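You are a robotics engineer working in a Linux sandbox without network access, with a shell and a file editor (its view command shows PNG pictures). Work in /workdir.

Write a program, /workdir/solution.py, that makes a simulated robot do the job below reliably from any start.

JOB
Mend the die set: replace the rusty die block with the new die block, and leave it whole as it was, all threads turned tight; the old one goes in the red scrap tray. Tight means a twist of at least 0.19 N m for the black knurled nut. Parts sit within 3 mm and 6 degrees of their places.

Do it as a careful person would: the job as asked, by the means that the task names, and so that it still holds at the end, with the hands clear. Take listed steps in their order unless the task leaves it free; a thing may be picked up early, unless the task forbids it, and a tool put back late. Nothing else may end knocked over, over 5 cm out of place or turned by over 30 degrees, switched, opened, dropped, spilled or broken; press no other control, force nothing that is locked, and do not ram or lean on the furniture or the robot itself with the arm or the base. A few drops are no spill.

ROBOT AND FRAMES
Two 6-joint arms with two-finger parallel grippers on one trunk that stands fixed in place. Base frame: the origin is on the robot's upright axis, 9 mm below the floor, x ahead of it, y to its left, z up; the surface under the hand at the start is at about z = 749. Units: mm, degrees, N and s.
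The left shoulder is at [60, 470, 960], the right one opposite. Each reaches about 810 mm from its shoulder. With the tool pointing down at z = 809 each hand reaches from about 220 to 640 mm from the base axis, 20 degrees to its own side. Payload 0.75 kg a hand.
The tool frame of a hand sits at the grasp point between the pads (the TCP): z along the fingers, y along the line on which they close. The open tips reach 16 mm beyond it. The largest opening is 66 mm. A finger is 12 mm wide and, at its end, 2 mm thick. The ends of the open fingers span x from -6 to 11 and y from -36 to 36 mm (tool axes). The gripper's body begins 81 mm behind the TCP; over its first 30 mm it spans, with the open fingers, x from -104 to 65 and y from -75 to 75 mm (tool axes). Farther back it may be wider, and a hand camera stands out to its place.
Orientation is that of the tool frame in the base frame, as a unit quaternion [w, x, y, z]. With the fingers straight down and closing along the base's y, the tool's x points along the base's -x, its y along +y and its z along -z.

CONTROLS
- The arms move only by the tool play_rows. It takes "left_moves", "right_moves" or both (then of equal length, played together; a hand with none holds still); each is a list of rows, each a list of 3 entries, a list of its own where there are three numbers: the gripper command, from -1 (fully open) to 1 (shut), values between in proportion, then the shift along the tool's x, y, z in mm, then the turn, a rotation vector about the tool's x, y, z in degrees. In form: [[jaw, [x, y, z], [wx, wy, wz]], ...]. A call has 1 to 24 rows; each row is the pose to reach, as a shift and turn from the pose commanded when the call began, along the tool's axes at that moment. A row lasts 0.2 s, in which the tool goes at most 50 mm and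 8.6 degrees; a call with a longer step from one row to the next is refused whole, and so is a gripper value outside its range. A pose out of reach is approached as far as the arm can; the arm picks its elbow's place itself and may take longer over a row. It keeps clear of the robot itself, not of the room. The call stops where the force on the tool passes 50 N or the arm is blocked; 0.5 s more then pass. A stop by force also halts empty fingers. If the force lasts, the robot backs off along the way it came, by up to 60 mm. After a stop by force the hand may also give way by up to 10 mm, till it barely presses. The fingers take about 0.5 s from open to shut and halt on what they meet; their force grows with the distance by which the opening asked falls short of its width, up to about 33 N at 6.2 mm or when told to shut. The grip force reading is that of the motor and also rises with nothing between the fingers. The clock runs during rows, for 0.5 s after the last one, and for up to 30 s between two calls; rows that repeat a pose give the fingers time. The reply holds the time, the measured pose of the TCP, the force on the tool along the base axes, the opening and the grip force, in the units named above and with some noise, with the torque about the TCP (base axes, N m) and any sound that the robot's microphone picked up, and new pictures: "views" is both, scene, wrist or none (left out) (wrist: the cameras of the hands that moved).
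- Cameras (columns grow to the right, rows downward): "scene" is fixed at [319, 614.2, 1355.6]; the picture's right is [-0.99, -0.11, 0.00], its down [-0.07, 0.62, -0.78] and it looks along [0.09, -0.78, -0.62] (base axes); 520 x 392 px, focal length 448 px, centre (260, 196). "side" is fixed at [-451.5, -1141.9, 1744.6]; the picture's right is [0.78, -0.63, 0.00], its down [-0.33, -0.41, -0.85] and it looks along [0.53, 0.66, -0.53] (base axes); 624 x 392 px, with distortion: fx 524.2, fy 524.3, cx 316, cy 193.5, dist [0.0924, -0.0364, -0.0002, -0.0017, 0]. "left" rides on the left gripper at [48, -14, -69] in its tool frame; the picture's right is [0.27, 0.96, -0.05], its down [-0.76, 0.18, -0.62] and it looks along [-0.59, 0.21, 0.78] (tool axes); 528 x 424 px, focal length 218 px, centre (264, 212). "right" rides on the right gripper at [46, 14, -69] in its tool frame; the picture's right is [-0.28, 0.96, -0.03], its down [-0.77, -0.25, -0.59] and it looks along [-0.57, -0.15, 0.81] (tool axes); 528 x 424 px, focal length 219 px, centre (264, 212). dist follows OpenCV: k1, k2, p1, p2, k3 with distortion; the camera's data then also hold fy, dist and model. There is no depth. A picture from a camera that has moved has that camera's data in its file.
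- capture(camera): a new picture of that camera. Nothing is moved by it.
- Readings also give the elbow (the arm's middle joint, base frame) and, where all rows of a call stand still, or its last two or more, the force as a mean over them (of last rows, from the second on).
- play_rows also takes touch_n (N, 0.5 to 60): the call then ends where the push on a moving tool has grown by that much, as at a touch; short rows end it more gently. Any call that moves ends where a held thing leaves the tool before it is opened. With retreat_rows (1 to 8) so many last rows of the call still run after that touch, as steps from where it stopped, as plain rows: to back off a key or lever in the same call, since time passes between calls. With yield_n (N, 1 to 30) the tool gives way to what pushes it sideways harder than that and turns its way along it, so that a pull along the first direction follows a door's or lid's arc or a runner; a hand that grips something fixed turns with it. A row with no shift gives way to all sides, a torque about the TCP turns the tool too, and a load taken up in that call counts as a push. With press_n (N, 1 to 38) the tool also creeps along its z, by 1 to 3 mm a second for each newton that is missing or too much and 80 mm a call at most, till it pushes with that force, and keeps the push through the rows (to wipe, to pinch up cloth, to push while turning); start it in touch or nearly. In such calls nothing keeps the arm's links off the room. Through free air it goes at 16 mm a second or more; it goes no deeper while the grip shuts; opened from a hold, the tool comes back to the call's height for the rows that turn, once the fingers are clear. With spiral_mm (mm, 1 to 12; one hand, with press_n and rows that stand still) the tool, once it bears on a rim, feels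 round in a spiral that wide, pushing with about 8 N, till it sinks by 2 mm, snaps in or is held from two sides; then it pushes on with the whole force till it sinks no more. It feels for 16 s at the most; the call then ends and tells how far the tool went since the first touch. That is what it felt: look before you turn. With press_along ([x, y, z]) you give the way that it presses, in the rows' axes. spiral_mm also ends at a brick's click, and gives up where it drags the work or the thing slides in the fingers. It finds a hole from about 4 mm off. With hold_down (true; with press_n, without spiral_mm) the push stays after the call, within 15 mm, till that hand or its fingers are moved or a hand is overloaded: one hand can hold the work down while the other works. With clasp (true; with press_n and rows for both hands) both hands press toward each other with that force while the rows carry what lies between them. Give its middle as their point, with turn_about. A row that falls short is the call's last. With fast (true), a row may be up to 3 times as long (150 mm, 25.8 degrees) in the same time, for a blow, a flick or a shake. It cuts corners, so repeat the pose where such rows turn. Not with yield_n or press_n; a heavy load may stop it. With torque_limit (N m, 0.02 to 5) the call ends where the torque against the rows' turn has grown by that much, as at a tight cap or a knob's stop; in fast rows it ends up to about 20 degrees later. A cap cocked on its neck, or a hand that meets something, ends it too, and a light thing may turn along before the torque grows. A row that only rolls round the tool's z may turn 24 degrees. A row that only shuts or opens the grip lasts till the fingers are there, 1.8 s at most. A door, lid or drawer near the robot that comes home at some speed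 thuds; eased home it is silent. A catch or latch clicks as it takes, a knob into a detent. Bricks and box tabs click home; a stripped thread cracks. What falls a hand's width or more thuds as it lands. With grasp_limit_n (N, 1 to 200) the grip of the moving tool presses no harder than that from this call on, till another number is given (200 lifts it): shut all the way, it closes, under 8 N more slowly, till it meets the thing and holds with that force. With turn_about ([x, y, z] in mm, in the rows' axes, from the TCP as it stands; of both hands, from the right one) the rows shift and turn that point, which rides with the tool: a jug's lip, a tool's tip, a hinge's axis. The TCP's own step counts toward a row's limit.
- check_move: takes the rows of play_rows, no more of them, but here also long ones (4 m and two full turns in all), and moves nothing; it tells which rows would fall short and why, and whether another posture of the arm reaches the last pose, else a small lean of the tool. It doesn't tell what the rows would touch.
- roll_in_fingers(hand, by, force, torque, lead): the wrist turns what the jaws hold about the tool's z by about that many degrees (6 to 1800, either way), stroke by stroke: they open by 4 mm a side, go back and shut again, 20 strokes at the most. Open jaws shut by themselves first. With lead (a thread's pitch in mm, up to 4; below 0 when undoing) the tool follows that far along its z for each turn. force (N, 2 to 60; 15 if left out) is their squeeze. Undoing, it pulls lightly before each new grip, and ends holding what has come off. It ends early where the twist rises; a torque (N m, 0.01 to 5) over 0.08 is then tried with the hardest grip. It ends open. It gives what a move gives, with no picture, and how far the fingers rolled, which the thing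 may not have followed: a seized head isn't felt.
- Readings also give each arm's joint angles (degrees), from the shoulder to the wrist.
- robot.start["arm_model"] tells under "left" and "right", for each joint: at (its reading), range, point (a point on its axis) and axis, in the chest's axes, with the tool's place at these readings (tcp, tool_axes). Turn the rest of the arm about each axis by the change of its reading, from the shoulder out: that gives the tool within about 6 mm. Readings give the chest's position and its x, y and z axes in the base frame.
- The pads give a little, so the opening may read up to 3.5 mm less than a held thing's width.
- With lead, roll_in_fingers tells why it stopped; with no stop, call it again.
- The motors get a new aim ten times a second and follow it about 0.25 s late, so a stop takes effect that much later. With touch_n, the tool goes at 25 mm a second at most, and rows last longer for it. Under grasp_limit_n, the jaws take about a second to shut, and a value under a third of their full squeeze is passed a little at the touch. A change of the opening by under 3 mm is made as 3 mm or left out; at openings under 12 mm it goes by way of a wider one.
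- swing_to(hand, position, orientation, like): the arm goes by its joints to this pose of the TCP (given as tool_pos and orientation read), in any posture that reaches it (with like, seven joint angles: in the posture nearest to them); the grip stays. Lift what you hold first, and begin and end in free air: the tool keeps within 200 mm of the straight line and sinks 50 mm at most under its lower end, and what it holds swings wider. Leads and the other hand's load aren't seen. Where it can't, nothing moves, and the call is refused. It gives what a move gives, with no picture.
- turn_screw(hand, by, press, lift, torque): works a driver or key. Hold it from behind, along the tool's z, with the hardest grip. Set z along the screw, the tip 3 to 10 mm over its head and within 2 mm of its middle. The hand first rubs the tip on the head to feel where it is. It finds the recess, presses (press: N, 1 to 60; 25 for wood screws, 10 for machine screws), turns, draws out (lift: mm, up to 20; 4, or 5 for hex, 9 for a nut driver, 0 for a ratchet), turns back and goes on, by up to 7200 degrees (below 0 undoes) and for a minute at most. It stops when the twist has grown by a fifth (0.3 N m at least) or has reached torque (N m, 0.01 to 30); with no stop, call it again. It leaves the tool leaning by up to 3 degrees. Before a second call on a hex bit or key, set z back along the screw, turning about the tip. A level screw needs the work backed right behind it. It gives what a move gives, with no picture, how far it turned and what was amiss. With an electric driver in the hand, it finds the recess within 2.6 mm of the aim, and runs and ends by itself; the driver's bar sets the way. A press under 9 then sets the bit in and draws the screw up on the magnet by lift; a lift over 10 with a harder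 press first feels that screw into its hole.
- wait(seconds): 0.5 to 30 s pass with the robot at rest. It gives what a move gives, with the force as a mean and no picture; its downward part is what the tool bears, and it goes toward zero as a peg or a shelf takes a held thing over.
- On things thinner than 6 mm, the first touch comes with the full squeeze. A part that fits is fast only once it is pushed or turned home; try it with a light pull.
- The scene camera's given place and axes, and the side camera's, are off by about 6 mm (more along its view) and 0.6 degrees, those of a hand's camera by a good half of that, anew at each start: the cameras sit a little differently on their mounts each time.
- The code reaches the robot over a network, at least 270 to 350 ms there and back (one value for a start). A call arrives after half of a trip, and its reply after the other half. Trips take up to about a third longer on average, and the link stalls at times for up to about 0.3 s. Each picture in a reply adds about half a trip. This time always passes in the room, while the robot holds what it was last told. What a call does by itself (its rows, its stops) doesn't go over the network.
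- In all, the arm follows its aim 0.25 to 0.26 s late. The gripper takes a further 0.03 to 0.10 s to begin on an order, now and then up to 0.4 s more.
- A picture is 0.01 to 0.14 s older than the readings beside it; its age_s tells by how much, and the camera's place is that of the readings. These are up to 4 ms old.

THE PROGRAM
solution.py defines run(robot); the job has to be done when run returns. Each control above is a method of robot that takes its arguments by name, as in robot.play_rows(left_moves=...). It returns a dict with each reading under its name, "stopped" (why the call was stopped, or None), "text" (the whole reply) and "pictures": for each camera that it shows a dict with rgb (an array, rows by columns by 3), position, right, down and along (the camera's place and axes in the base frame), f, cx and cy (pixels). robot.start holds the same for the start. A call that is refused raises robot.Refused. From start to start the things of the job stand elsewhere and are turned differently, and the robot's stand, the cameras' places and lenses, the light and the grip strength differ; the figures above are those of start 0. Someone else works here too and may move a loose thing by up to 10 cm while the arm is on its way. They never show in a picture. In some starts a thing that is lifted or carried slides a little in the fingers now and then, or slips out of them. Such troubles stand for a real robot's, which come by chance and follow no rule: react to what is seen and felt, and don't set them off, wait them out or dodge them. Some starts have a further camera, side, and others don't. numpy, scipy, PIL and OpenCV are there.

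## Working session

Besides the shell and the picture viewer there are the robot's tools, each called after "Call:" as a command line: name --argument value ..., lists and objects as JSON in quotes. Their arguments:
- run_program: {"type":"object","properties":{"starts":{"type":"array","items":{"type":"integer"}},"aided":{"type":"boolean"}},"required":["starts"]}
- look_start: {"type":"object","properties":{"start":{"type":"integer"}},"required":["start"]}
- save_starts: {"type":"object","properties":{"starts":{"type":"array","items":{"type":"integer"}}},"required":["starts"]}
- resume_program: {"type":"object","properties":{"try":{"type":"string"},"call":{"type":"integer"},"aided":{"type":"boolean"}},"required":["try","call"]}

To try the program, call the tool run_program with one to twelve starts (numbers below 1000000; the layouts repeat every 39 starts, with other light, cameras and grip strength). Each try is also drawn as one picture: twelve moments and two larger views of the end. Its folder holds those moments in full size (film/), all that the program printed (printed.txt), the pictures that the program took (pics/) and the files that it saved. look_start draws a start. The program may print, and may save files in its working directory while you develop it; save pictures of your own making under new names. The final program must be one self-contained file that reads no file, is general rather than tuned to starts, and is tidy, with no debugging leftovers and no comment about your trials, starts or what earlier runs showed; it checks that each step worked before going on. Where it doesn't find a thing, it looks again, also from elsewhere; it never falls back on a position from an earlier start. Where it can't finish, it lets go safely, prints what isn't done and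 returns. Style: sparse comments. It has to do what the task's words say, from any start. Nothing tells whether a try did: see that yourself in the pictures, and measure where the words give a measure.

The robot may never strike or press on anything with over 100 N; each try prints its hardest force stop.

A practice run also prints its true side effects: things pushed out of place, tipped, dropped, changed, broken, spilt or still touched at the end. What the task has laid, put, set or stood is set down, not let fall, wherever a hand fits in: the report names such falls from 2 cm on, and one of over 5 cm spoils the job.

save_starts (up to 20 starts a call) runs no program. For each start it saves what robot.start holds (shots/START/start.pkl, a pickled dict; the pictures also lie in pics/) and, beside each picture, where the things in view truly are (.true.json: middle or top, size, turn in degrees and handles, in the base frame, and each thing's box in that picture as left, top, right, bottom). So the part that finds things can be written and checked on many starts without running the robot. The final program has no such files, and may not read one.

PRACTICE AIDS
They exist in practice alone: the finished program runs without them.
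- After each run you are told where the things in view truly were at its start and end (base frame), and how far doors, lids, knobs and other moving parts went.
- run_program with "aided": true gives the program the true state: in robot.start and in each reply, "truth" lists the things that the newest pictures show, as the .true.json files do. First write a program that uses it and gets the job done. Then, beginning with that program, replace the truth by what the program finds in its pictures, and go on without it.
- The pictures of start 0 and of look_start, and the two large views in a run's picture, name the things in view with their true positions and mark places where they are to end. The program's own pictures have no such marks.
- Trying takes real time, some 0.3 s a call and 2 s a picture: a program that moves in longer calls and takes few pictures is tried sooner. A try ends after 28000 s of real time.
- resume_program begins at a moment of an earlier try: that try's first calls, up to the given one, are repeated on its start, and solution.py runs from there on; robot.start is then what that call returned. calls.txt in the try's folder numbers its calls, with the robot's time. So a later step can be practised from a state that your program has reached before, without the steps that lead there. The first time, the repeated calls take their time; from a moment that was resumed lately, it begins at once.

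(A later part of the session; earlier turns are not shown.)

```bash
cd /workdir && cat dev/p2_parts.py dev/p3_vision.py
```

```text
# ---------------------------------------------------------------- the parts

# Nominal sizes in mm; the common scale of all parts is measured.
STUDS = (-54.0, 54.0)
PINS = (-108.0, 0.0, 108.0)
SOLE_TOP, STUD_TOP = 10.0, 56.2
BLOCK_HEIGHT, RETAINER_HEIGHT, NUT_HEIGHT = 15.0, 9.0, 15.0
RETAINER_SEAT = 41.8
NUT_SEAT = RETAINER_SEAT + RETAINER_HEIGHT
PIN_HEAD, PIN_SHANK = 16.0, 14.0

# Mixes of red, green and blue in which a face outshines its surroundings.
DARK = (0.0, -0.7, -0.3)
BLUE = (-0.5, 0.0, 1.0)
STEEL = (0.0, 0.0, 1.0)
RUST = ((1.0, -1.4, 0.0), (0.15, 0.5, -0.65))
BRASS = ((0.0, 1.0, -1.2), (0.0, 0.0, -0.7))
LABEL = (0.5, 0.5, 0.0)
RED = (1.0, -1.0, 0.0)

# Least and greatest ratios of red to green and of blue to green.
GREYS = ((0.65, 0.82), (1.25, 1.35))
BLUES = ((0.0, 1.2), (0.9, 9.0))
BROWNS = ((1.3, 0.2), (2.8, 0.95))
YELLOWS = ((0.9, 0.0), (1.6, 0.7))
REDS = ((1.7, 0.3), (99.0, 9.0))


class Outline:
    """The edges of a solid; each may show some mm off its place, the more where shadows adjoin it."""

    def __init__(self, solid, tones, top_only=False, hole=False, off=0.12):
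        self.solid, self.top_only, self.hole, self.off = solid, top_only or hole, hole, off
        self.tones = np.float32(tones).reshape(-1, 3).T * (-1 if hole else 1)


class Part:
    """A rigid thing, placed relative to the table, another part or a hand."""

    def __init__(self, name, size, colours, solids, outlines):
        self.name, self.size, self.colours = name, np.array(size, float), np.array(colours)
        self.solids, self.outlines = solids, outlines
        self.round = size[0] == size[1]
        self.parent = self.origin = None


def holes(places, diameter, z, tone):
    return [Outline(Cylinder(diameter, z, z, x), tone, hole=True) for x in places]


def stud_tips():
    return [Outline(Cylinder(5.8, RETAINER_HEIGHT, STUD_TOP - RETAINER_SEAT - 0.6, x), (1, 0, 0)) for x in STUDS]


def make_sole():
    plate = Box(283.4, 71.8, 0, SOLE_TOP)
    label = Box(84.5, 12.6, SOLE_TOP, SOLE_TOP + 0.3, y=-24.8)
    studs = [Cylinder(10.6, SOLE_TOP, RETAINER_SEAT, x) for x in STUDS]
    tips = [Cylinder(6, RETAINER_SEAT, STUD_TOP, x) for x in STUDS]
    return Part("die set", (284, 72, SOLE_TOP), GREYS, [plate] + studs + tips,
                [Outline(plate, [DARK, STEEL], top_only=True, off=0.5), Outline(label, LABEL, top_only=True)])


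def make_block(name, colours, tone, top_only):
    bar = Box(236, 22, 0, BLOCK_HEIGHT)
    bright = np.maximum(tone, 0)
    bores = holes(STUDS, 11.5, BLOCK_HEIGHT, bright) + holes(PINS, 6.8, BLOCK_HEIGHT, bright)
    return Part(name, (236, 22, BLOCK_HEIGHT), colours, [bar], [Outline(bar, tone, top_only)] + bores)


def make_retainer():
    bar = Box(244, 22.3, 0, RETAINER_HEIGHT)
    return Part("retainer", (244, 22, RETAINER_HEIGHT), BLUES, [bar],
                [Outline(bar, BLUE, top_only=True)] + holes(STUDS, 6.6, RETAINER_HEIGHT, STEEL))


def make_nut():
    body = Cylinder(25.7, 3, NUT_HEIGHT)
    return Part("nut", (26, 26, NUT_HEIGHT), GREYS, [body],
                [Outline(body, DARK, off=0.2)] + holes([0], 6.2, NUT_HEIGHT, (0.4, 0.4, 0.4)))


def make_pin():
    head, shank = Cylinder(12.2, 0.2, PIN_HEAD + 0.5), Cylinder(6.2, -PIN_SHANK, 0)
    return Part("punch pin", (13, 13, PIN_HEAD), YELLOWS, [head, shank], [Outline(head, BRASS, off=0.2)])


def make_tray():
    shell = Box(290, 130, 0, 35)
    return Part("scrap tray", (290, 130, 35), REDS, [], [Outline(shell, RED, off=0.5)])


# ---------------------------------------------------------------- seeing

TIP_Z = 16.0
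FINGER_HULLS = (
    [[-1, 0, 16], [9, 0, 16], [9, 2, 16], [-1, 2, 16], [20, 26, -40], [20, 5, -40], [-25, 6, -50], [-22, 30, -50]],
    [[x, y, z] for x, z in ((18, -30), (27, -42), (27, -54), (15, -66), (-25, -66), (-25, -50)) for y in (3, 36)],
)


def finger_outline(gap, camera_side):
    """Points on the fingers' silhouettes in the tool frame, their tangents, and points within."""
    points, tangents, within = [], [], []
    for side in (-1, 1):
        near = side * camera_side > 0
        front, back = np.array([9.0, gap / 2, TIP_Z]), np.array([-0.7, gap / 2, TIP_Z])
        lines = ((front + [0, 0.57 if near else -0.42, 0], [0.2, 0.435 if near else 0.45, -1], 1.4, 28),
                 (back - [0, 0.25 if near else 0.42, 0], [-0.374, 0.105, -1] if near else [-0.36, 0.1, -1], 2, 40),
                 (back, [1, 0, 0], 1.9, 7.8))
        mirror = np.array([1, side, 1])
        for start, along, first, last in lines:
            for t in np.linspace(first, last, 16):
                points.append((start + t * np.array(along)) * mirror)
                tangents.append(along * mirror)
                within.append([2, side * (gap / 2 + 5), -5])
    return np.array(points), np.array(tangents, float), np.array(within)


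class View:
    """A picture, with the readings of the hand that took it."""

    def __init__(self, picture, hand):
        self.rgb = picture["rgb"]
        self.image = cv2.GaussianBlur(np.float32(self.rgb / hand.cast), (0, 0), 0.7)
        self.f = picture["f"]
        self.centre = np.array([picture["cx"], picture["cy"]]) - 0.5
        self.given = frame(picture["position"], np.array([picture[a] for a in ("right", "down", "along")]).T)
        self.hand, self.joints, self.gap = hand, hand.joints, hand.gap
        self.covered = np.zeros(self.rgb.shape[:2], np.uint8)

    def pixels(self, points):
        return points[..., :2] / np.maximum(points[..., 2:], 3.0) * self.f + self.centre

    def rays(self, pixels):
        return np.c_[(pixels - self.centre) / self.f, np.ones(len(pixels))]

    def mask_fingers(self, mount):
        self.covered[:] = 0
        for side in (-1, 1):
            for hull in FINGER_HULLS:
                corners = (np.array(hull) + [0, self.gap / 2, 0]) * [1, side, 1]
                outline = cv2.convexHull(self.pixels(apply(inv(mount), corners)).round().astype(np.int32))
                cv2.fillConvexPoly(self.covered, outline, 1)
        self.covered = cv2.dilate(self.covered, np.ones((5, 5), np.uint8))

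    def cast(self):
        """The camera's colour cast, from the slightly warm grey of the fingers."""
        colours = self.image[cv2.erode(self.covered, np.ones((25, 25))) > 0]
        colours = colours[colours.sum(1) > np.median(colours.sum(1))]
        return np.median(colours / colours[:, 1:2], 0) * [1, 1, 1.1]

    def shows(self, pixels):
        height, width = self.covered.shape
        ok = ((pixels > 3) & (pixels < [width - 4, height - 4])).all(1)
        at = pixels[ok].round().astype(int)
        ok[ok] = self.covered[at[:, 1], at[:, 0]] == 0
        return ok

    def outward(self, T, points, tangents, within):
        """Pixels of outline points and the outline's outward normals there."""
        at = self.pixels(apply(T, points))
        along = unit(self.pixels(apply(T, points + 0.01 * tangents)) - at)
        normals = np.c_[-along[:, 1], along[:, 0]]
        inward = self.pixels(apply(T, points + 0.01 * (within - points))) - at
        return at, normals * -np.sign((normals * inward).sum(1))[:, None]

    def steps(self, at, normals, tones, reach, ceiling=None):
        """Offset along each normal at which one of the tones falls most sharply, and by how much."""
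        reach = np.broadcast_to(reach, len(at))[:, None]
        offsets = np.arange(-np.ceil(reach.max()) - 1, np.ceil(reach.max()) + 1.01, 0.5)
        along = np.c_[-normals[:, 1], normals[:, 0]]
        profile = 0
        for side in (-1, 0, 1):
            grid = ((at + side * along)[:, None] + offsets[:, None] * normals[:, None]).astype(np.float32)
            profile = profile + cv2.remap(self.image, grid, None, cv2.INTER_LINEAR,
                                          borderMode=cv2.BORDER_REPLICATE) @ tones / 3
        if ceiling:
            profile = np.maximum(profile, -ceiling)
        hidden = cv2.remap(self.covered, grid, None, cv2.INTER_NEAREST)[:, 1:-1]
        fall, offsets = (profile[:, :-2] - profile[:, 2:]).max(2), offsets[1:-1]
        peak = np.zeros(fall.shape, bool)
        peak[:, 1:-1] = (fall[:, 1:-1] >= fall[:, :-2]) & (fall[:, 1:-1] > fall[:, 2:])
        merit = fall * (1 - 0.5 * (offsets / reach) ** 2) * (peak & (abs(offsets) <= reach) & (hidden == 0))
        rows, best = np.arange(len(at)), merit[:, 1:-1].argmax(1) + 1
        a, b, c = fall[rows, best - 1], fall[rows, best], fall[rows, best + 1]
        fine = 0.25 * np.clip((c - a) / np.maximum(2 * b - a - c, 1e-3), -1, 1)
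        return offsets[best] + fine, b * (merit[rows, best] > 0)


class Belief:
    """Joint Gaussian estimate of named groups of numbers."""

    def __init__(self):
        self.x, self.P, self.slots = np.zeros(0), np.zeros((0, 0)), {}

    def __getitem__(self, key):
        return self.x[self.slots[key]]

    def reset(self, key, spread, value=0.0):
        if key not in self.slots:
            self.slots[key] = len(self.x) + np.arange(len(spread))
            self.x, self.P = np.pad(self.x, (0, len(spread))), np.pad(self.P, (0, len(spread)))
        i = self.slots[key]
        self.x[i] = value
        self.P[i, :] = self.P[:, i] = 0
        self.P[i, i] = np.square(spread)

    def spread(self, key):
        return np.sqrt(self.P.diagonal()[self.slots[key]])

    def loosen(self, key, spread, keep=1.0):
        i = self.slots[key]
        self.x[i] *= keep
        self.P[i, :] *= keep
        self.P[:, i] *= keep
        self.P[i, i] += np.square(spread)

    def observe(self, key, which, misses, spread):
        """Take in that some of a group's numbers are truly greater by these misses."""
        i = self.slots[key][which]
        gain = self.P[:, i] @ inv(self.P[np.ix_(i, i)] + np.diag(np.square(spread)))
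        self.x += gain @ misses
        self.P -= gain @ self.P[i]

    def jacobian(self, function, indices):
        base, columns = function(), []
        for i in indices:
            self.x[i] += 1e-4
            columns.append((function() - base) / 1e-4)
            self.x[i] -= 1e-4
        return base, np.stack(columns, -1)

    def snapshot(self):
        return self.x.copy(), self.P.copy()

    def restore(self, snapshot):
        self.x, self.P = snapshot[0].copy(), snapshot[1].copy()


def robust_step(J, miss, width, bias, edges, weight, pull):
    """The step that best explains the misses, and its covariance; stray points and whole stray edges count little."""
    _, first, edges = np.unique(edges, return_index=True, return_inverse=True)
    n, found = len(pull), np.isfinite(miss)
    J, miss = np.c_[J, np.eye(len(first))[edges]], np.where(found, miss, 0)
    step = np.zeros(J.shape[1])
    for tolerance in (5, 3, 2, 1.5, 1.5):
        w = found / (1 + ((miss - J @ step) / width / tolerance) ** 2) / width ** 2 / 3
        information = J.T * w @ J
        information[:n, :n] += weight
        information[n:, n:] += np.diag(1 / (bias[first] ** 2 + (step[n:] / tolerance) ** 2))
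        step = np.linalg.solve(information, J.T * w @ miss + np.r_[weight @ pull, np.zeros(len(first))])
    return step[:n], inv(information)[:n, :n]


class World:
    """Where the parts and the hands truly are, kept up by fitting outlines to pictures."""

    def __init__(self):
        self.belief = Belief()
        self.belief.reset("scale", [0.05], 1.0)
        self.belief.reset("table", [12.0], 745.0)
        self.parts = []

    @property
    def scale(self):
        return self.belief["scale"][0]

    @property
    def table(self):
        return self.belief["table"][0]

    def pose(self, part, view=None):
        if part is None:
            return frame(self.table * UP)
        if not isinstance(part, Part):
            return part.pose(view.joints if view is not None and view.hand is part else None)
        local = nudge(part.origin, self.belief[part])
        if isinstance(part.parent, Part):
            local[:3, 3] *= self.scale
        return self.pose(part.parent, view) @ local

    def point(self, part, local):
        return apply(self.pose(part), self.scale * np.asarray(local, float))

    def put(self, part, parent, origin, spread):
        """Place a part anew; an origin on another part is in nominal mm."""
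        part.parent, part.origin = parent, origin
        self.belief.reset(part, spread)
        if part not in self.parts:
            self.parts.append(part)

    def hand_over(self, part, parent, spread):
        self.put(part, parent, inv(self.pose(parent)) @ self.pose(part), spread)

    def seat(self, part, x, z):
        """The pose of a seat on the long axis of a part."""
        return frame(self.point(part, [x, 0, z]), self.pose(part))

    def camera(self, view):
        return view.hand.pose(view.joints) @ view.hand.mount

    def to_camera(self, view, part):
        return inv(self.camera(view)) @ self.pose(part, view) @ np.diag([self.scale] * 3 + [1])

    def unknowns(self, view, part):
        keys = ["scale", "table"] + view.hand.errors
        while isinstance(part, Part):
            keys.append(part)
            part = part.parent
        keys += part.errors if part else []
        return np.unique(np.concatenate([self.belief.slots[key] for key in keys]))

    def visible(self, view, part, transforms):
        """Yields each outline of the part with its unhidden points and their pixels, normals and edges."""
        T = transforms[part]
        for outline in part.outlines:
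            points, tangents, within, edges = outline.solid.edges(inv(T)[:3, 3], outline.top_only)
            at, normals = view.outward(T, points, tangents, within)
            depth = apply(T, points)[:, 2]
            ok = view.shows(at) & (depth > 25)
            points, at, normals, edges, depth = points[ok], at[ok], normals[ok], edges[ok], depth[ok]
            rays = view.rays(np.vstack([at - 1.5 * normals, at + 1.5 * normals]))
            nearest = np.full(len(rays), np.inf)
            for other, S in transforms.items() if len(at) else ():
                back = inv(S)
                for solid in other.solids:
                    if solid is not outline.solid and not (other is part and outline.hole):
                        nearest = np.minimum(nearest, solid.hit(back[:3, 3], rays @ back[:3, :3].T + 1e-12))
            ok = nearest.reshape(2, -1).min(0) > 0.98 * depth
            if ok.any():
                yield outline, points[ok], at[ok], normals[ok], edges[ok]

    def measure(self, view, parts, used, spread, shrink, farthest):
        """Yields, outline by outline, the edge offsets found and how they depend on the used unknowns."""
        transforms = {part: self.to_camera(view, part) for part in self.parts}
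        for part in parts:
            own = self.unknowns(view, part)
            outlines = list(self.visible(view, part, transforms))
            if outlines:
                T, dT = self.belief.jacobian(lambda: self.to_camera(view, part), own)
            for outline, points, at, normals, edges in outlines:
                seen = apply(T, points)
                zoom = view.f / seen[:, 2]
                slope = np.c_[normals, -(normals * seen[:, :2]).sum(1) / seen[:, 2]] * zoom[:, None]
                J = np.zeros((len(at), len(used)))
                J[:, np.searchsorted(used, own)] = np.einsum(
                    "ni,ijk,nj->nk", slope, dT[:3], np.c_[points, np.ones(len(at))], optimize=True)
                doubt = np.minimum(2.5 * np.sqrt((J @ spread * J).sum(1)), farthest * zoom)
                bias = np.hypot(0.15, outline.off * zoom)
                reach = np.maximum(1.5 + 2 * bias, shrink * np.minimum(doubt, 24))
                offset, strength = view.steps(at, normals, outline.tones, reach)
                yield (part, at), J, np.where(strength > 2.5, offset, np.inf), reach, bias, edges

    def fit(self, view, parts, farthest=25):
        """Update the belief from the parts' outlines; gives how well each part matched."""
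        belief = self.belief
        prior, P = belief.snapshot()
        used = np.unique(np.concatenate([self.unknowns(view, part) for part in parts]))
        spread = P[np.ix_(used, used)]
        weight, found = inv(spread), {part: Match() for part in parts}
        for shrink in (1, 0.6, 0.3, 0.15, 0, 0):
            measured = list(zip(*self.measure(view, parts, used, spread, shrink, farthest)))
            if not measured:
                belief.restore((prior, P))
                return found
            J, miss, reach, bias = map(np.concatenate, measured[1:5])
            edges = np.concatenate([16 * i + numbers for i, numbers in enumerate(measured[5])])
            step, narrowed = robust_step(J, miss, np.maximum(0.35, reach / 7), bias, edges,
                                         weight, (prior - belief.x)[used])
            belief.x[used] += step
        good = np.split(abs(miss - J @ step) < 0.45 + 2.2 * bias, np.cumsum([len(m) for m in measured[2]]))
        for (part, at), numbers, ok in zip(measured[0], measured[5], good):
            found[part].add(ok, numbers >= CROSS_EDGE)
            found[part].marks.append((at, ok))  # DEV
        gain = P[:, used] @ weight
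        belief.x = prior + gain @ (belief.x - prior)[used]
        P = P - gain @ (spread - narrowed) @ gain.T
        belief.P = (P + P.T) / 2
        return found

    def riders(self, part):
        """The part and all that sits on it."""
        return [part] + [rider for child in self.parts if child.parent is part for rider in self.riders(child)]

    def from_above(self, view, corner, shape, cell, height):
        """The picture laid onto a level plane, rows along x and columns along y, and where it is valid."""
        cells = np.indices(shape).reshape(2, -1).T
        points = apply(inv(self.camera(view)), np.c_[corner + cell * cells, np.full(len(cells), self.table + height)])
        pixels = view.pixels(points)
        valid = view.shows(pixels) & (points[:, 2] > 20)
        image = cv2.remap(view.image, np.float32(pixels).reshape(*shape, 2), None, cv2.INTER_LINEAR)
        return image, valid.reshape(shape)

    def candidates(self, view, part, around, radius, rest):
        """Level poses, resting at this height, at which the part's top face would explain edges in the picture."""
        cell = min(2.5, part.size[1] / 9)
        inner = int(radius / cell)
        half = inner + int(0.65 * part.size[0] / cell) + 4
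        image, valid = self.from_above(view, around[:2] - cell * half, (2 * half, 2 * half), cell,
                                       rest + self.scale * part.size[2])
        valid = cv2.erode(np.float32(valid), np.ones((5, 5)))
        marks = []
        for outline in part.outlines:
            slopes = np.array(np.gradient(cv2.GaussianBlur(image @ outline.tones[:, 0], (0, 0), 1.0)))
            field = -slopes * valid / (np.hypot(*slopes) + 4)
            points, tangents, within, _ = outline.solid.edges(1e4 * UP, True)
            normals = np.cross(tangents, UP)
            normals *= np.sign((normals * (points - within)).sum(1))[:, None]
            marks += [(point, normal, field) for point, normal in zip(points, normals)]
        points, normals, fields = zip(*marks)
        best, yaws = np.full((2 * inner, 2 * inner), -1.0), np.zeros((2 * inner, 2 * inner))
        for size in self.scale * np.array((0.9, 1, 1.1) if self.belief.spread("scale")[0] > 0.02 else (1,)):
            for yaw in [0] if part.round else np.arange(0, 360, 2.0):
                agreement = seen = 0
                starts = (size / cell * np.array(points) @ rot_z(yaw).T).round().astype(int) + half - inner
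                for (i, j, _), (x, y, _), field in zip(starts, (normals @ rot_z(yaw).T).tolist(), fields):
                    window = np.s_[i:i + 2 * inner, j:j + 2 * inner]
                    agreement += x * field[0][window] + y * field[1][window]
                    seen += valid[window]
                score = agreement / (seen + 0.5 * len(points))
                yaws[score > best] = yaw
                best = np.maximum(best, score)
        for _ in range(8):
            peak = np.unravel_index(best.argmax(), best.shape)
            if best[peak] > 0.12:
                yield frame([*(around[:2] + cell * (np.array(peak) - inner)), rest], rot_z(yaws[peak]))
            cv2.circle(best, (int(peak[1]), int(peak[0])), int(0.12 * part.size[0] / cell) + 4, -1, -1)

    def has_colour(self, view, part):
        """Whether a fair share of the part's top face has the part's colour."""
        grid = np.array([[x, y, 1] for x in np.linspace(-0.25, 0.25, 12) for y in (-0.32, 0.32)]) * part.size
        pixels = view.pixels(apply(self.to_camera(view, part), grid * [1 if part.round else 1.8, 1, 1]))
        columns, rows = pixels[view.shows(pixels)].round().astype(int).T
        colours = view.image[rows, columns] + 2
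        ratios = colours[:, ::2] / colours[:, 1:2]
        return ((ratios > part.colours[0]) & (ratios < part.colours[1])).all(1).sum() > 0.25 * len(rows)

    def find(self, view, part, around, radius, rest=0.0, least=0.6):
        """Search the picture for a loose part with all that sits on it; the belief changes only if it is found."""
        before = best = self.belief.snapshot(), part.parent, part.origin
        spread = [20, 20, 8, 7, 5, 4] if rest else [20, 20, 0.1, 0.1, 0.1, 4]
        most = 0
        for pose in list(self.candidates(view, part, np.asarray(around, float), radius, rest)):
            self.belief.restore(before[0])
            self.put(part, None, pose, spread)
            if self.has_colour(view, part):
                found = self.fit(view, self.riders(part), 14)
                merit = sum(match.good - least * match.seen for rider, match in found.items()
                            if rider is part or not rider.round) - 0.05 * part.size[0]
                if merit > most:
                    DEBUG("cand", part.name, pose[:2, 3].round(), round(heading(pose[:, 0])), [f'{m.good}/{m.seen} x{m.cross_good}/{m.cross_seen}' for m in found.values()][:2], round(merit))
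                    most, best = merit, (self.belief.snapshot(), None, part.origin)
        self.belief.restore(best[0])
        part.parent, part.origin = best[1:]
        return most > 0


class Match:
    """How much of a part's expected outline a picture bears out: all of it, and what runs across its length."""

    def __init__(self):
        self.seen = self.good = self.cross_seen = self.cross_good = 0
        self.marks = []  # DEV

    def add(self, good, across):
        self.seen, self.good = self.seen + len(good), self.good + good.sum()
        self.cross_seen, self.cross_good = self.cross_seen + across.sum(), self.cross_good + good[across].sum()


def fit_mount(view, given):
    """The camera's true place on the hand, from the open fingers; also the share of them matched."""
    points, tangents, within = finger_outline(view.gap, given[1, 3])
    spread = np.array([2.5, 2.5, 3.5, 0.25, 0.25, 0.25])
    error = np.zeros(6)

    def project(e):
        return view.pixels(apply(inv(nudge(given, e)), points))

    for reach in (28, 20, 12, 6, 3, 2, 2):
        at, normals = view.outward(inv(nudge(given, error)), points, tangents, within)
        offset, strength = view.steps(at, normals, np.float32([[-0.3], [-0.55], [-0.15]]), reach, 75 if reach > 3 else None)
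        ok = (strength > 6) & view.shows(at)
        J = np.stack([((project(error + 1e-3 * e) - at) * normals).sum(1) / 1e-3 for e in np.eye(6)], 1)
        width, step = max(0.3, reach / 10), np.zeros(6)
        for tolerance in (5, 3, 1.5, 1.5):
            w = ok / (1 + ((offset - J @ step) / width / tolerance) ** 2) / width ** 2 / 3
            step = np.linalg.solve(J.T * w @ J + np.diag(spread ** -2), J.T * w @ offset - error / spread ** 2)
        error += step
    good = ok & (abs(offset - J @ step) < 0.6)
    return error, good.reshape(6, -1).mean(1).min()
```

```bash
cd /workdir && cat dev/p1_geom.py dev/p4_hand.py dev/dbg.py
```

```text
"""Replace the rusty die block of a die set, guided by the wrist cameras."""
from collections import Counter
from contextlib import suppress

import cv2
import numpy as np
from numpy.linalg import inv, norm
from scipy.spatial.transform import Rotation

UP = np.array([0.0, 0.0, 1.0])
CROSS_EDGE = 4  # edges along a part's length have lower numbers


# ---------------------------------------------------------------- geometry

def rot(vector):
    return cv2.Rodrigues(np.radians(np.asarray(vector, float)))[0]


def rot_y(angle):
    return rot([0, angle, 0])


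def rot_z(angle):
    return rot([0, 0, angle])


def rotvec(R):
    return Rotation.from_matrix(R[:3, :3]).as_rotvec(degrees=True)


def frame(p=(0, 0, 0), R=None):
    T = np.eye(4)
    T[:3, 3] = p
    if R is not None:
        T[:3, :3] = R[:3, :3]
    return T


def nudge(T, d):
    """T shifted by d[:3] and turned about its own origin by d[3:]."""
    return frame(T[:3, 3] + d[:3], rot(d[3:]) @ T[:3, :3])


def shifted(T, d):
    return frame(T[:3, 3] + d, T)


def apply(T, points):
    return np.asarray(points, float) @ T[:3, :3].T + T[:3, 3]


def difference(A, B):
    return np.r_[A[:3, 3] - B[:3, 3], rotvec(A[:3, :3] @ B[:3, :3].T)]


def unit(v):
    return v / np.maximum(norm(v, axis=-1, keepdims=True), 1e-9)


def heading(v):
    return np.degrees(np.arctan2(v[1], v[0]))


def wrap(angle, period=360):
    return (angle + period / 2) % period - period / 2


def tilt(T):
    return np.degrees(np.arccos(np.clip(abs(T[2, 2]), 0, 1)))


class Box:
    def __init__(self, length, width, z0, z1, y=0.0):
        self.lo = np.array([-length / 2, y - width / 2, z0])
        self.hi = np.array([length / 2, y + width / 2, z1])

    def hit(self, eye, rays):
        a, b = (self.lo - eye) / rays, (self.hi - eye) / rays
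        near, far = np.minimum(a, b).max(1), np.maximum(a, b).min(1)
        return np.where((near < far) & (far > 0), near, np.inf)

    def edges(self, eye, top_only):
        """Points on the outline as seen from eye, their tangents, a point within, and their edges' numbers."""
        facing = np.array([eye < self.lo, eye > self.hi])
        middle = (self.lo + self.hi) / 2
        if top_only:
            facing &= np.array([[0, 0, 0], [0, 0, 1]], bool)
            middle[2] = self.hi[2]
        ends = np.array([self.lo, self.hi])
        points, tangents, numbers = [np.zeros((0, 3))], [np.zeros((0, 3))], []
        for a, b, c in ((0, 1, 2), (1, 2, 0), (2, 0, 1)):
            length = self.hi[a] - self.lo[a]
            count = int(max(length / 4, min(length / 2, 10)))
            for i, j in ((0, 0), (0, 1), (1, 0), (1, 1)):
                if facing[i, b] != facing[j, c]:
                    p = np.zeros((count, 3))
                    p[:, a] = np.linspace(self.lo[a] + 2.5, self.hi[a] - 2.5, count)
                    p[:, b], p[:, c] = ends[i, b], ends[j, c]
                    points.append(p)
                    tangents.append(np.tile(np.eye(3)[a], (count, 1)))
                    numbers += [CROSS_EDGE * a + 2 * i + j] * count
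        return np.vstack(points), np.vstack(tangents), middle, np.array(numbers, int)


class Cylinder:
    def __init__(self, diameter, z0, z1, x=0.0):
        self.r, self.z0, self.z1 = diameter / 2, z0, z1
        self.foot = np.array([x, 0.0, 0.0])

    def hit(self, eye, rays):
        o = eye - self.foot
        a, b = (rays[:, :2] ** 2).sum(1), rays[:, :2] @ o[:2]
        square = b * b - a * (o[:2] @ o[:2] - self.r ** 2)
        root = np.sqrt(np.maximum(square, 0))
        u, v = (self.z0 - o[2]) / rays[:, 2], (self.z1 - o[2]) / rays[:, 2]
        near = np.maximum((-b - root) / a, np.minimum(u, v))
        far = np.minimum((-b + root) / a, np.maximum(u, v))
        return np.where((square > 0) & (near < far) & (far > 0), near, np.inf)

    def edges(self, eye, top_only):
        o = eye - self.foot
        angles = np.linspace(0, 2 * np.pi, int(12 + 2 * self.r), endpoint=False)
        out = np.c_[np.cos(angles), np.sin(angles), 0 * angles]
        if top_only:
            out = out[:len(out) * int(o[2] > self.z1)]
            top = self.foot + self.z1 * UP
            return top + self.r * out, np.cross(UP, out), top, np.full(len(out), CROSS_EDGE)
        points, tangents = [], []
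        for z, cap_seen in ((self.z0, o[2] < self.z0), (self.z1, o[2] > self.z1)):
            rim = out[(out @ o > self.r) != cap_seen]
            points.append(self.r * rim + z * UP)
            tangents.append(np.cross(UP, rim))
        if norm(o[:2]) > 1.5 * self.r:
            heights = np.arange(self.z0 + 1, self.z1 - 0.5, 2.0)
            half = np.degrees(np.arccos(self.r / norm(o[:2])))
            for side in (-half, half):
                points.append(self.r * rot_z(heading(o) + side)[:, 0] + np.outer(heights, UP))
                tangents.append(np.tile(UP, (len(heights), 1)))
        points, middle = self.foot + np.vstack(points), self.foot + (self.z0 + self.z1) / 2 * UP
        return points, np.vstack(tangents), middle, np.full(len(points), CROSS_EDGE)


# ---------------------------------------------------------------- the arms

UPPER_ARM = np.array([59.55, 0.0, 300.0])
FOREARM, WRIST_TO_TCP, FULL_GAP = 300.0, 199.8, 66.0
JOINT_LOW = np.array([-170, -100, 16, -100, 8, -166])
JOINT_HIGH = np.array([170, 66.5, 172, 100, 120, 166])
SHOULDER, WRIST = np.eye(6)[1], np.array([0, 0, 0, 1, 1, 1])
SLACK = np.array([0.6, 0.6, 0.8, 0.25, 0.25, 0.15])
OWN_SAG = np.array([0.0, 0.45, 0.0, 0.0, 0.1, 0.0])
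LIFTING_REACH = 495.0  # not far beyond it the shoulder is too weak to raise a die block


def leverage(wrist, tool):
    """The reach of an upright tool that loads the shoulder as much as these level distances do."""
    return 0.57 * wrist + 0.43 * tool


class Failure(Exception):
    pass


class Dropped(Failure):
    pass


class Hand:
    """One arm. Poses are true ones; joint angles are those read, mirrored for the left arm."""

    def __init__(self, robot, name, world):
        self.robot, self.name, self.world = robot, name, world
        start = robot.start
        self.shoulder = np.array(start["arm_model"][name]["point"][1]) + np.round(start["chest position"])
        self.errors = [(name, "offsets"), (name, "slack")]
        world.belief.reset(self.errors[0], [1.3, 0.9, 1.0, 3.0, 1.5, 2.5])
        world.belief.reset(self.errors[1], SLACK)
        self.read(start)
        self.command = self.forward(self.joints)
        self.opening = FULL_GAP
        self.load = None
        self.seen_from = self.joints
        # A moving joint comes to rest at command + sag - band * direction.
        self.sag = OWN_SAG.copy()
        self.band = np.array([0.18, 1.15, 0.5, 0.12, 0.3, 0.27])
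        self.doubt = np.tile(np.diag([0.3, 0.15]) ** 2, (6, 1, 1))
        self.cast = np.ones(3)
        self.given_mount = inv(self.command) @ View(start["pictures"][name], self).given
        self.mount, self.mount_fits = self.given_mount, []
        self.cast = self.view(start["pictures"][name]).cast()

    @property
    def holds_bar(self):
        return self.load is not None and not self.load.round

    def bear(self, load):
        self.load = load
        self.sag = OWN_SAG + np.array([0, 0.075, 0.035, 0, 0, 0]) * (load.size[2] if self.holds_bar else 0)
        self.doubt[1:5, 0, 0] += [0.2, 0.1, 0.04, 0.08] if self.holds_bar else 0.02

    def forward(self, q):
        upper = rot_z(q[0]) @ rot_y(q[1])
        fore = upper @ rot_y(q[2])
        tool = fore @ rot_z(q[3]) @ rot_y(q[4]) @ rot_z(q[5])
        return frame(self.shoulder + upper @ UPPER_ARM + FOREARM * fore[:, 2] + WRIST_TO_TCP * tool[:, 2], tool)

    def inverse(self, T):
        wrist = T[:3, 3] - WRIST_TO_TCP * T[:3, 2] - self.shoulder
        upper, crook = norm(UPPER_ARM), np.arctan2(UPPER_ARM[0], UPPER_ARM[2])
        bend = np.arccos(np.clip((wrist @ wrist - upper ** 2 - FOREARM ** 2) / (2 * upper * FOREARM), -1, 1))
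        lean = np.arctan2(norm(wrist[:2]), wrist[2]) - np.arctan2(FOREARM * np.sin(bend), upper + FOREARM * np.cos(bend))
        arm = [heading(wrist), np.degrees(lean - crook), np.degrees(bend + crook)]
        R = (rot_z(arm[0]) @ rot_y(arm[1] + arm[2])).T @ T[:3, :3]
        return np.array(arm + [heading(R[:, 2]), np.degrees(np.arccos(np.clip(R[2, 2], -1, 1))),
                               heading([-R[2, 0], R[2, 1]])])

    def pose(self, joints=None):
        belief = self.world.belief
        q = self.joints if joints is None else joints
        return nudge(self.forward(q + belief[self.errors[0]]), belief[self.errors[1]])

    def solve(self, T):
        belief = self.world.belief
        return self.inverse(nudge(T, -belief[self.errors[1]])) - belief[self.errors[0]]

    def margin(self, T):
        """Degrees left to the nearest joint limit at this pose; the elbow is to stay well bent."""
        q = self.solve(T)
        return min((q - JOINT_LOW).min(), (JOINT_HIGH - q).min(), (q[2] - 38) / 2)

    def overreach(self, T):
        reaches = norm((apply(T, [-WRIST_TO_TCP * UP, 0 * UP]) - self.shoulder)[:, :2], axis=1)
        return max(leverage(*reaches) - LIFTING_REACH, 0)

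    def read(self, reply):
        w, x, y, z = reply[self.name + "_orientation"]
        self.joints = self.inverse(frame(reply[self.name + "_tool_pos"], Rotation.from_quat([x, y, z, w]).as_matrix()))
        self.gap = reply[self.name + "_finger_gap"]
        self.force = np.array(reply[self.name + "_ft_force"])
        self.moment = np.array(reply[self.name + "_moment"])
        self.reply = reply

    def view(self, picture=None):
        view = View(picture or self.robot.capture(camera=self.name)["pictures"][self.name], self)
        view.joints = self.joints = self.inverse(view.given @ inv(self.given_mount))
        view.gap = self.gap
        if self.gap > FULL_GAP - 2 and len(self.mount_fits) < 8:
            error, share = fit_mount(view, self.given_mount)
            if share > 0.6:
                self.mount_fits.append(error)
                self.mount = nudge(self.given_mount, np.median(self.mount_fits, 0))
        view.mask_fingers(self.mount)
        return self.attend(view)

    def attend(self, view):
        """Forget as much of the arm's slack as its posture has changed since the last picture used."""
        keep = np.exp(-0.02 - norm((view.joints - self.seen_from) * [1, 1, 1, 1, 1, 0.3]) / 40)
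        self.world.belief.loosen(self.errors[1], SLACK * np.sqrt(1 - keep ** 2), keep)
        self.seen_from = view.joints
        return view

    def play(self, commands, fast=False):
        """Send joint commands as rows, with rows between where a step would be too long; False if stopped."""
        poses, last = [], self.command
        for q in commands:
            goal = self.forward(q)
            d = difference(goal, last)
            count = int(max(norm(d[:3]) / 48, norm(d[3:]) / (25 if fast else 8.3))) + 1
            poses += [nudge(last, d * (i + 1) / count) for i in range(count)]
            last = goal
        jaw = float(np.clip(1 - 2 * self.opening / FULL_GAP, -1, 1))
        for first in range(0, len(poses), 24):
            steps = [inv(self.command) @ T for T in poses[first:first + 24]]
            rows = [[jaw, T[:3, 3].round(4).tolist(), rotvec(T).round(5).tolist()] for T in steps]
            self.read(self.robot.play_rows(**{self.name + "_moves": rows}, fast=fast))
            self.command = poses[first + len(steps) - 1]
            if self.reply["stopped"]:
                self.command = self.forward(self.joints - OWN_SAG)
                self.bear(self.load)
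                self.doubt[:, 0, 0] += 0.5
                DEBUG("STOP", S.calls, self.reply["stopped"][:90], self.force, self.moment)
            if self.load is not None and self.gap < 0.4 * self.load.size[1]:
                raise Dropped(f"the {self.load.name} slipped out of the fingers")
            if self.reply["stopped"]:
                return False
        return True

    def follow(self, path, rest=1, push=0.0, learn=True, fast=False):
        """Lead the joints along a path, ahead of it by what friction holds back."""
        before, at, way, commands = self.joints, self.joints, np.zeros(6), []
        for q in np.clip(path, JOINT_LOW, JOINT_HIGH):
            moving = abs(q - at) > 0.04
            way = np.where(moving, np.sign(q - at), way)
            at = np.where(moving, q, at)
            commands.append(at + way * self.band - self.sag + push)
        done = self.play(commands + commands[-1:] * rest, fast)
        if done and learn:
            self.learn(way, abs(self.joints - before), self.joints - at)
        return done

    def learn(self, way, moved, miss):
        """Improve sag and band by how the joints missed their aims; a free hand's excess sag is a mistaken command."""
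        self.doubt[:, 0, 0] += (norm(moved[:3]) / (70 if self.holds_bar else 200)) ** 2
        for j in range(6):
            stalled = way[j] * SHOULDER[j] < 0 and self.holds_bar and self.overreach(self.pose()) > 15
            if (way[j] or moved[j] > 0.3) and not stalled:
                h = np.array([1, -way[j]])
                self.doubt[j] += np.diag([0.04 + 0.4 * max(abs(miss[j]) - 0.5, 0), 0.01]) ** 2
                gain = self.doubt[j] @ h / (h @ self.doubt[j] @ h + (0.25 if moved[j] < 0.1 else 0.15) ** 2)
                self.doubt[j] -= np.outer(gain, h @ self.doubt[j])
                self.sag[j] += gain[0] * miss[j]
                self.band[j] += gain[1] * miss[j]
        if not self.holds_bar:
            self.command = self.forward(self.inverse(self.command) + self.sag - OWN_SAG)
            self.sag = OWN_SAG.copy()

    def line(self, goal, speed):
        """Joint angles along a straight way; a bar in the fingers stays level as it swivels."""
        start, change = self.pose(), self.solve(goal) - self.joints
        way, turn = goal[:3, 3] - start[:3, 3], goal[:3, :3] @ start[:3, :3].T
        swivel = change[0] - change[5]
        swivel += wrap(heading([turn[0, 0] + turn[1, 1], turn[1, 0] - turn[0, 1]]) - swivel)
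        lean = rotvec(rot_z(-swivel) @ turn)
        count = int(max(norm(way) / (0.2 * speed), abs(change[3:]).max() / 8)) + 1
        path = []
        for t in np.arange(1, count + 1) / count:
            even = self.joints + t * change
            turned = rot_z(t * swivel) @ rot(t * lean) @ start[:3, :3] if self.holds_bar else self.pose(even)
            path.append(even + wrap(self.solve(frame(start[:3, 3] + t * way, turned)) - even))
        return path

    def move(self, goal, speed=150, learn=True):
        return self.follow(self.line(goal, speed), learn=learn)

    def correction(self, goal, point):
        """Changes of the shoulder and wrist joints that bring a point of the tool to its place at the goal."""
        tip = frame(point)
        here = self.pose() @ tip
        J = np.stack([difference(self.pose(self.joints + 0.01 * e) @ tip, here) / 0.01 for e in np.eye(6)], 1)
        rows, columns, change = [0, 1, 2, 5], [1, 3, 4, 5], np.zeros(6)
        change[columns] = np.linalg.solve(J[np.ix_(rows, columns)], difference(goal @ tip, here)[rows])
        return change

    def aim(self, goal, point=TIP_Z * UP, tolerance=0.09):
        """Set the wrist, which sticks least, so that the shoulder alone would take the point to the goal."""
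        for _ in range(5):
            change = self.correction(goal, point) * WRIST
            if (abs(change[3:]) < tolerance * np.array([1, 1, 2.5])).all():
                break
            self.follow([self.joints + change])

    def roll(self, angle, pivot, step=22, push=0.0):
        """Turn the last joint to this angle while the wrist keeps a point of the tool in its place."""
        def offset(q):
            return (apply(self.forward(q), pivot) - apply(self.forward(self.joints), pivot))[:2]

        J = np.stack([offset(self.joints + 0.01 * e) / 0.01 for e in np.eye(6)[3:5]], 1)
        path = np.linspace(self.joints, np.r_[self.joints[:5], angle], int(abs(angle - self.joints[5]) / step) + 2)[1:]
        for q in path:
            q[3:5] -= np.linalg.solve(J, offset(q))
        return self.follow(path, rest=0, push=push, learn=self.opening > 0, fast=True)

    def bearing(self, mm):
        """Joint offsets with which the shoulder would lower a free hand by so much (raise, below 0)."""
        lever = norm(self.pose()[:2, 3] - self.shoulder[:2])
        return SHOULDER * (np.degrees(mm / lever) + np.sign(mm) * self.band[1])

    def relax(self):
        self.follow([self.joints], rest=0, learn=False)

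    def grip(self, opening):
        self.opening = opening
        for _ in range(3):
            if self.play([self.inverse(self.command)] * 3) and self.gap > opening - 4:
                return
        raise Failure("the fingers do not move as told")


import os,pickle,builtins,traceback
def DEBUG(*a): print(*a)
for _f in sorted(os.listdir('/workdir/dev')):
    if _f[0]=='p' and _f[1].isdigit() and _f.endswith('.py'): exec(compile(open('/workdir/dev/'+_f).read(),'/workdir/dev/'+_f,'exec'))
np.set_printoptions(precision=2,suppress=True,linewidth=200)
class Fake: pass
def draw(view,found,text='',im=None):
    if im is None: im=cv2.resize(view.rgb[...,::-1],None,fx=2,fy=2,interpolation=cv2.INTER_CUBIC)
    for m in found.values():
        for at,good in m.marks:
            for u,g in zip(at,good): cv2.circle(im,(int(2*u[0]+1),int(2*u[1]+1)),1,(0,255,255) if g else (0,0,255),-1)
    cv2.putText(im,text,(4,40),0,.7,(255,0,255),2)
    return im
def tr(r,name): return [(*[int(c) for c in t['centre']],int(t['yaw']),t['tilt']) for t in r.get('truth') or [] if t['name']==name and 'centre' in t]
def TRUTH(hand,name): return tr(S.reply,{'nut':'black knurled nut','die set':'die set sole','retainer':'blue retainer','scrap tray':'red scrap tray'}.get(name,name))
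S=Fake();S.view=None;S.n=0;S.calls=0;S.time=0;S.job=None
def SHOW(view,part,found):
    if view is not S.view: S.view,S.im=view,None;S.n=S.calls
    S.im=draw(view,found,im=S.im);cv2.imwrite(f'f{S.n:03d}.jpg',S.im)
    w=S.job.world;pickle.dump((view.rgb,view.f,{(p.name,i):w.to_camera(view,p) for i,p in enumerate(w.parts)}),open(f'v{S.n:03d}.pkl','wb'))
    print(f'   f{S.n:03d}',' '.join(f'{p.name.split()[0]}:{m.good}/{m.seen}'+(f'(x{m.cross_good}/{m.cross_seen})' if not p.round else '') for p,m in found.items() if m.seen),w.belief[part] if part.parent is not None else '')
def CHECK(job,name):
    rb=job.left.robot;views=job.views;job.views=[];job.left.robot=job.right.robot=None
    pickle.dump((job,S.calls),open(f'ck_{name}.pkl','wb'));job.views=views;job.left.robot=job.right.robot=rb
    print(f'== {name} done: call {S.calls} t {S.time:.0f} k {job.world.scale:.3f}')
class Spy:
    def __init__(s,r): s.r=r;s.start=r.start;s.Refused=r.Refused;s.t=open('trace.txt','w',buffering=1)
    def __getattr__(s,n):
        def f(**k):
            o=S.reply=getattr(s.r,n)(**k);S.calls+=1;S.time=o.get('time',S.time)
            for l in o['text'].split('\n'):
                if any(x in l for x in('sound','heard','thud','click','crack','left the','slip')): print('  TEXT',S.calls,l[:200])
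            for name in('left','right'):
                if name+'_moves' in k and S.job:
                    h=getattr(S.job,name);rows=k[name+'_moves'];c=h.command@frame(rows[-1][1],rot(rows[-1][2]))
                    w,x,y,z=o[name+'_orientation'];m=frame(o[name+'_tool_pos'],Rotation.from_quat([x,y,z,w]).as_matrix());q=h.inverse(m)
                    who='<'.join(fr.name for fr in traceback.extract_stack()[::-1][2:6])
                    builtins.print(S.calls,name[0],f'n{len(rows)} j{rows[-1][0]:.1f}','p',m[:3,3].round(1),'q',q.round(1),'q-c',wrap(q-h.inverse(c)),'sag',h.sag,'g',o[name+'_finger_gap'],o[name+'_finger_force'],'F',o[name+'_ft_force'],'M',o[name+'_moment'],who,file=s.t)
                    if o['stopped'] or 'short' in o['text']: builtins.print('   !!',o['stopped'],'|',[l for l in o['text'].split('\n') if 'short' in l],file=s.t)
            return o
        return f
def dev_run(robot,resume=None,until=None):
    robot=Spy(robot);steps=["survey","take_apart","fit_new_block","move_pins","fit_retainer","screw_nuts_on","scrap_old_block","put_set_back"]
    if resume:
        job,S.calls=pickle.load(open(f'/workdir/runs/{resume[0]}/ck_{resume[1]}.pkl','rb'));job.left.robot=job.right.robot=robot;steps=steps[steps.index(resume[1])+1:]
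        for a,b in[(job.sole,make_sole()),(job.retainer,make_retainer()),(job.tray,make_tray()),(job.new,make_block('n',GREYS,STEEL,True)),(job.old,make_block('o',BROWNS,RUST,False))]+[(p,make_pin()) for p in job.pins]+[(p,make_nut()) for p in job.nuts]: a.outlines,a.solids=b.outlines,b.solids
        if 'fit_retainer' not in steps: job.retainer.outlines[1:]=stud_tips()
    else: job=Repair(robot)
    S.job=job
    try:
        for st in steps:
            getattr(job,st)();CHECK(job,st)
            if st==until:break
    except Exception as e:
        print(traceback.format_exc());builtins.print('FAILED',st,S.calls,repr(e))
        if not until: job.give_up()
if 'runs' in os.getcwd():
    _log=open('log.txt','w',buffering=1)
    def print(*a,**k): builtins.print(*a,**k,file=_log)
```

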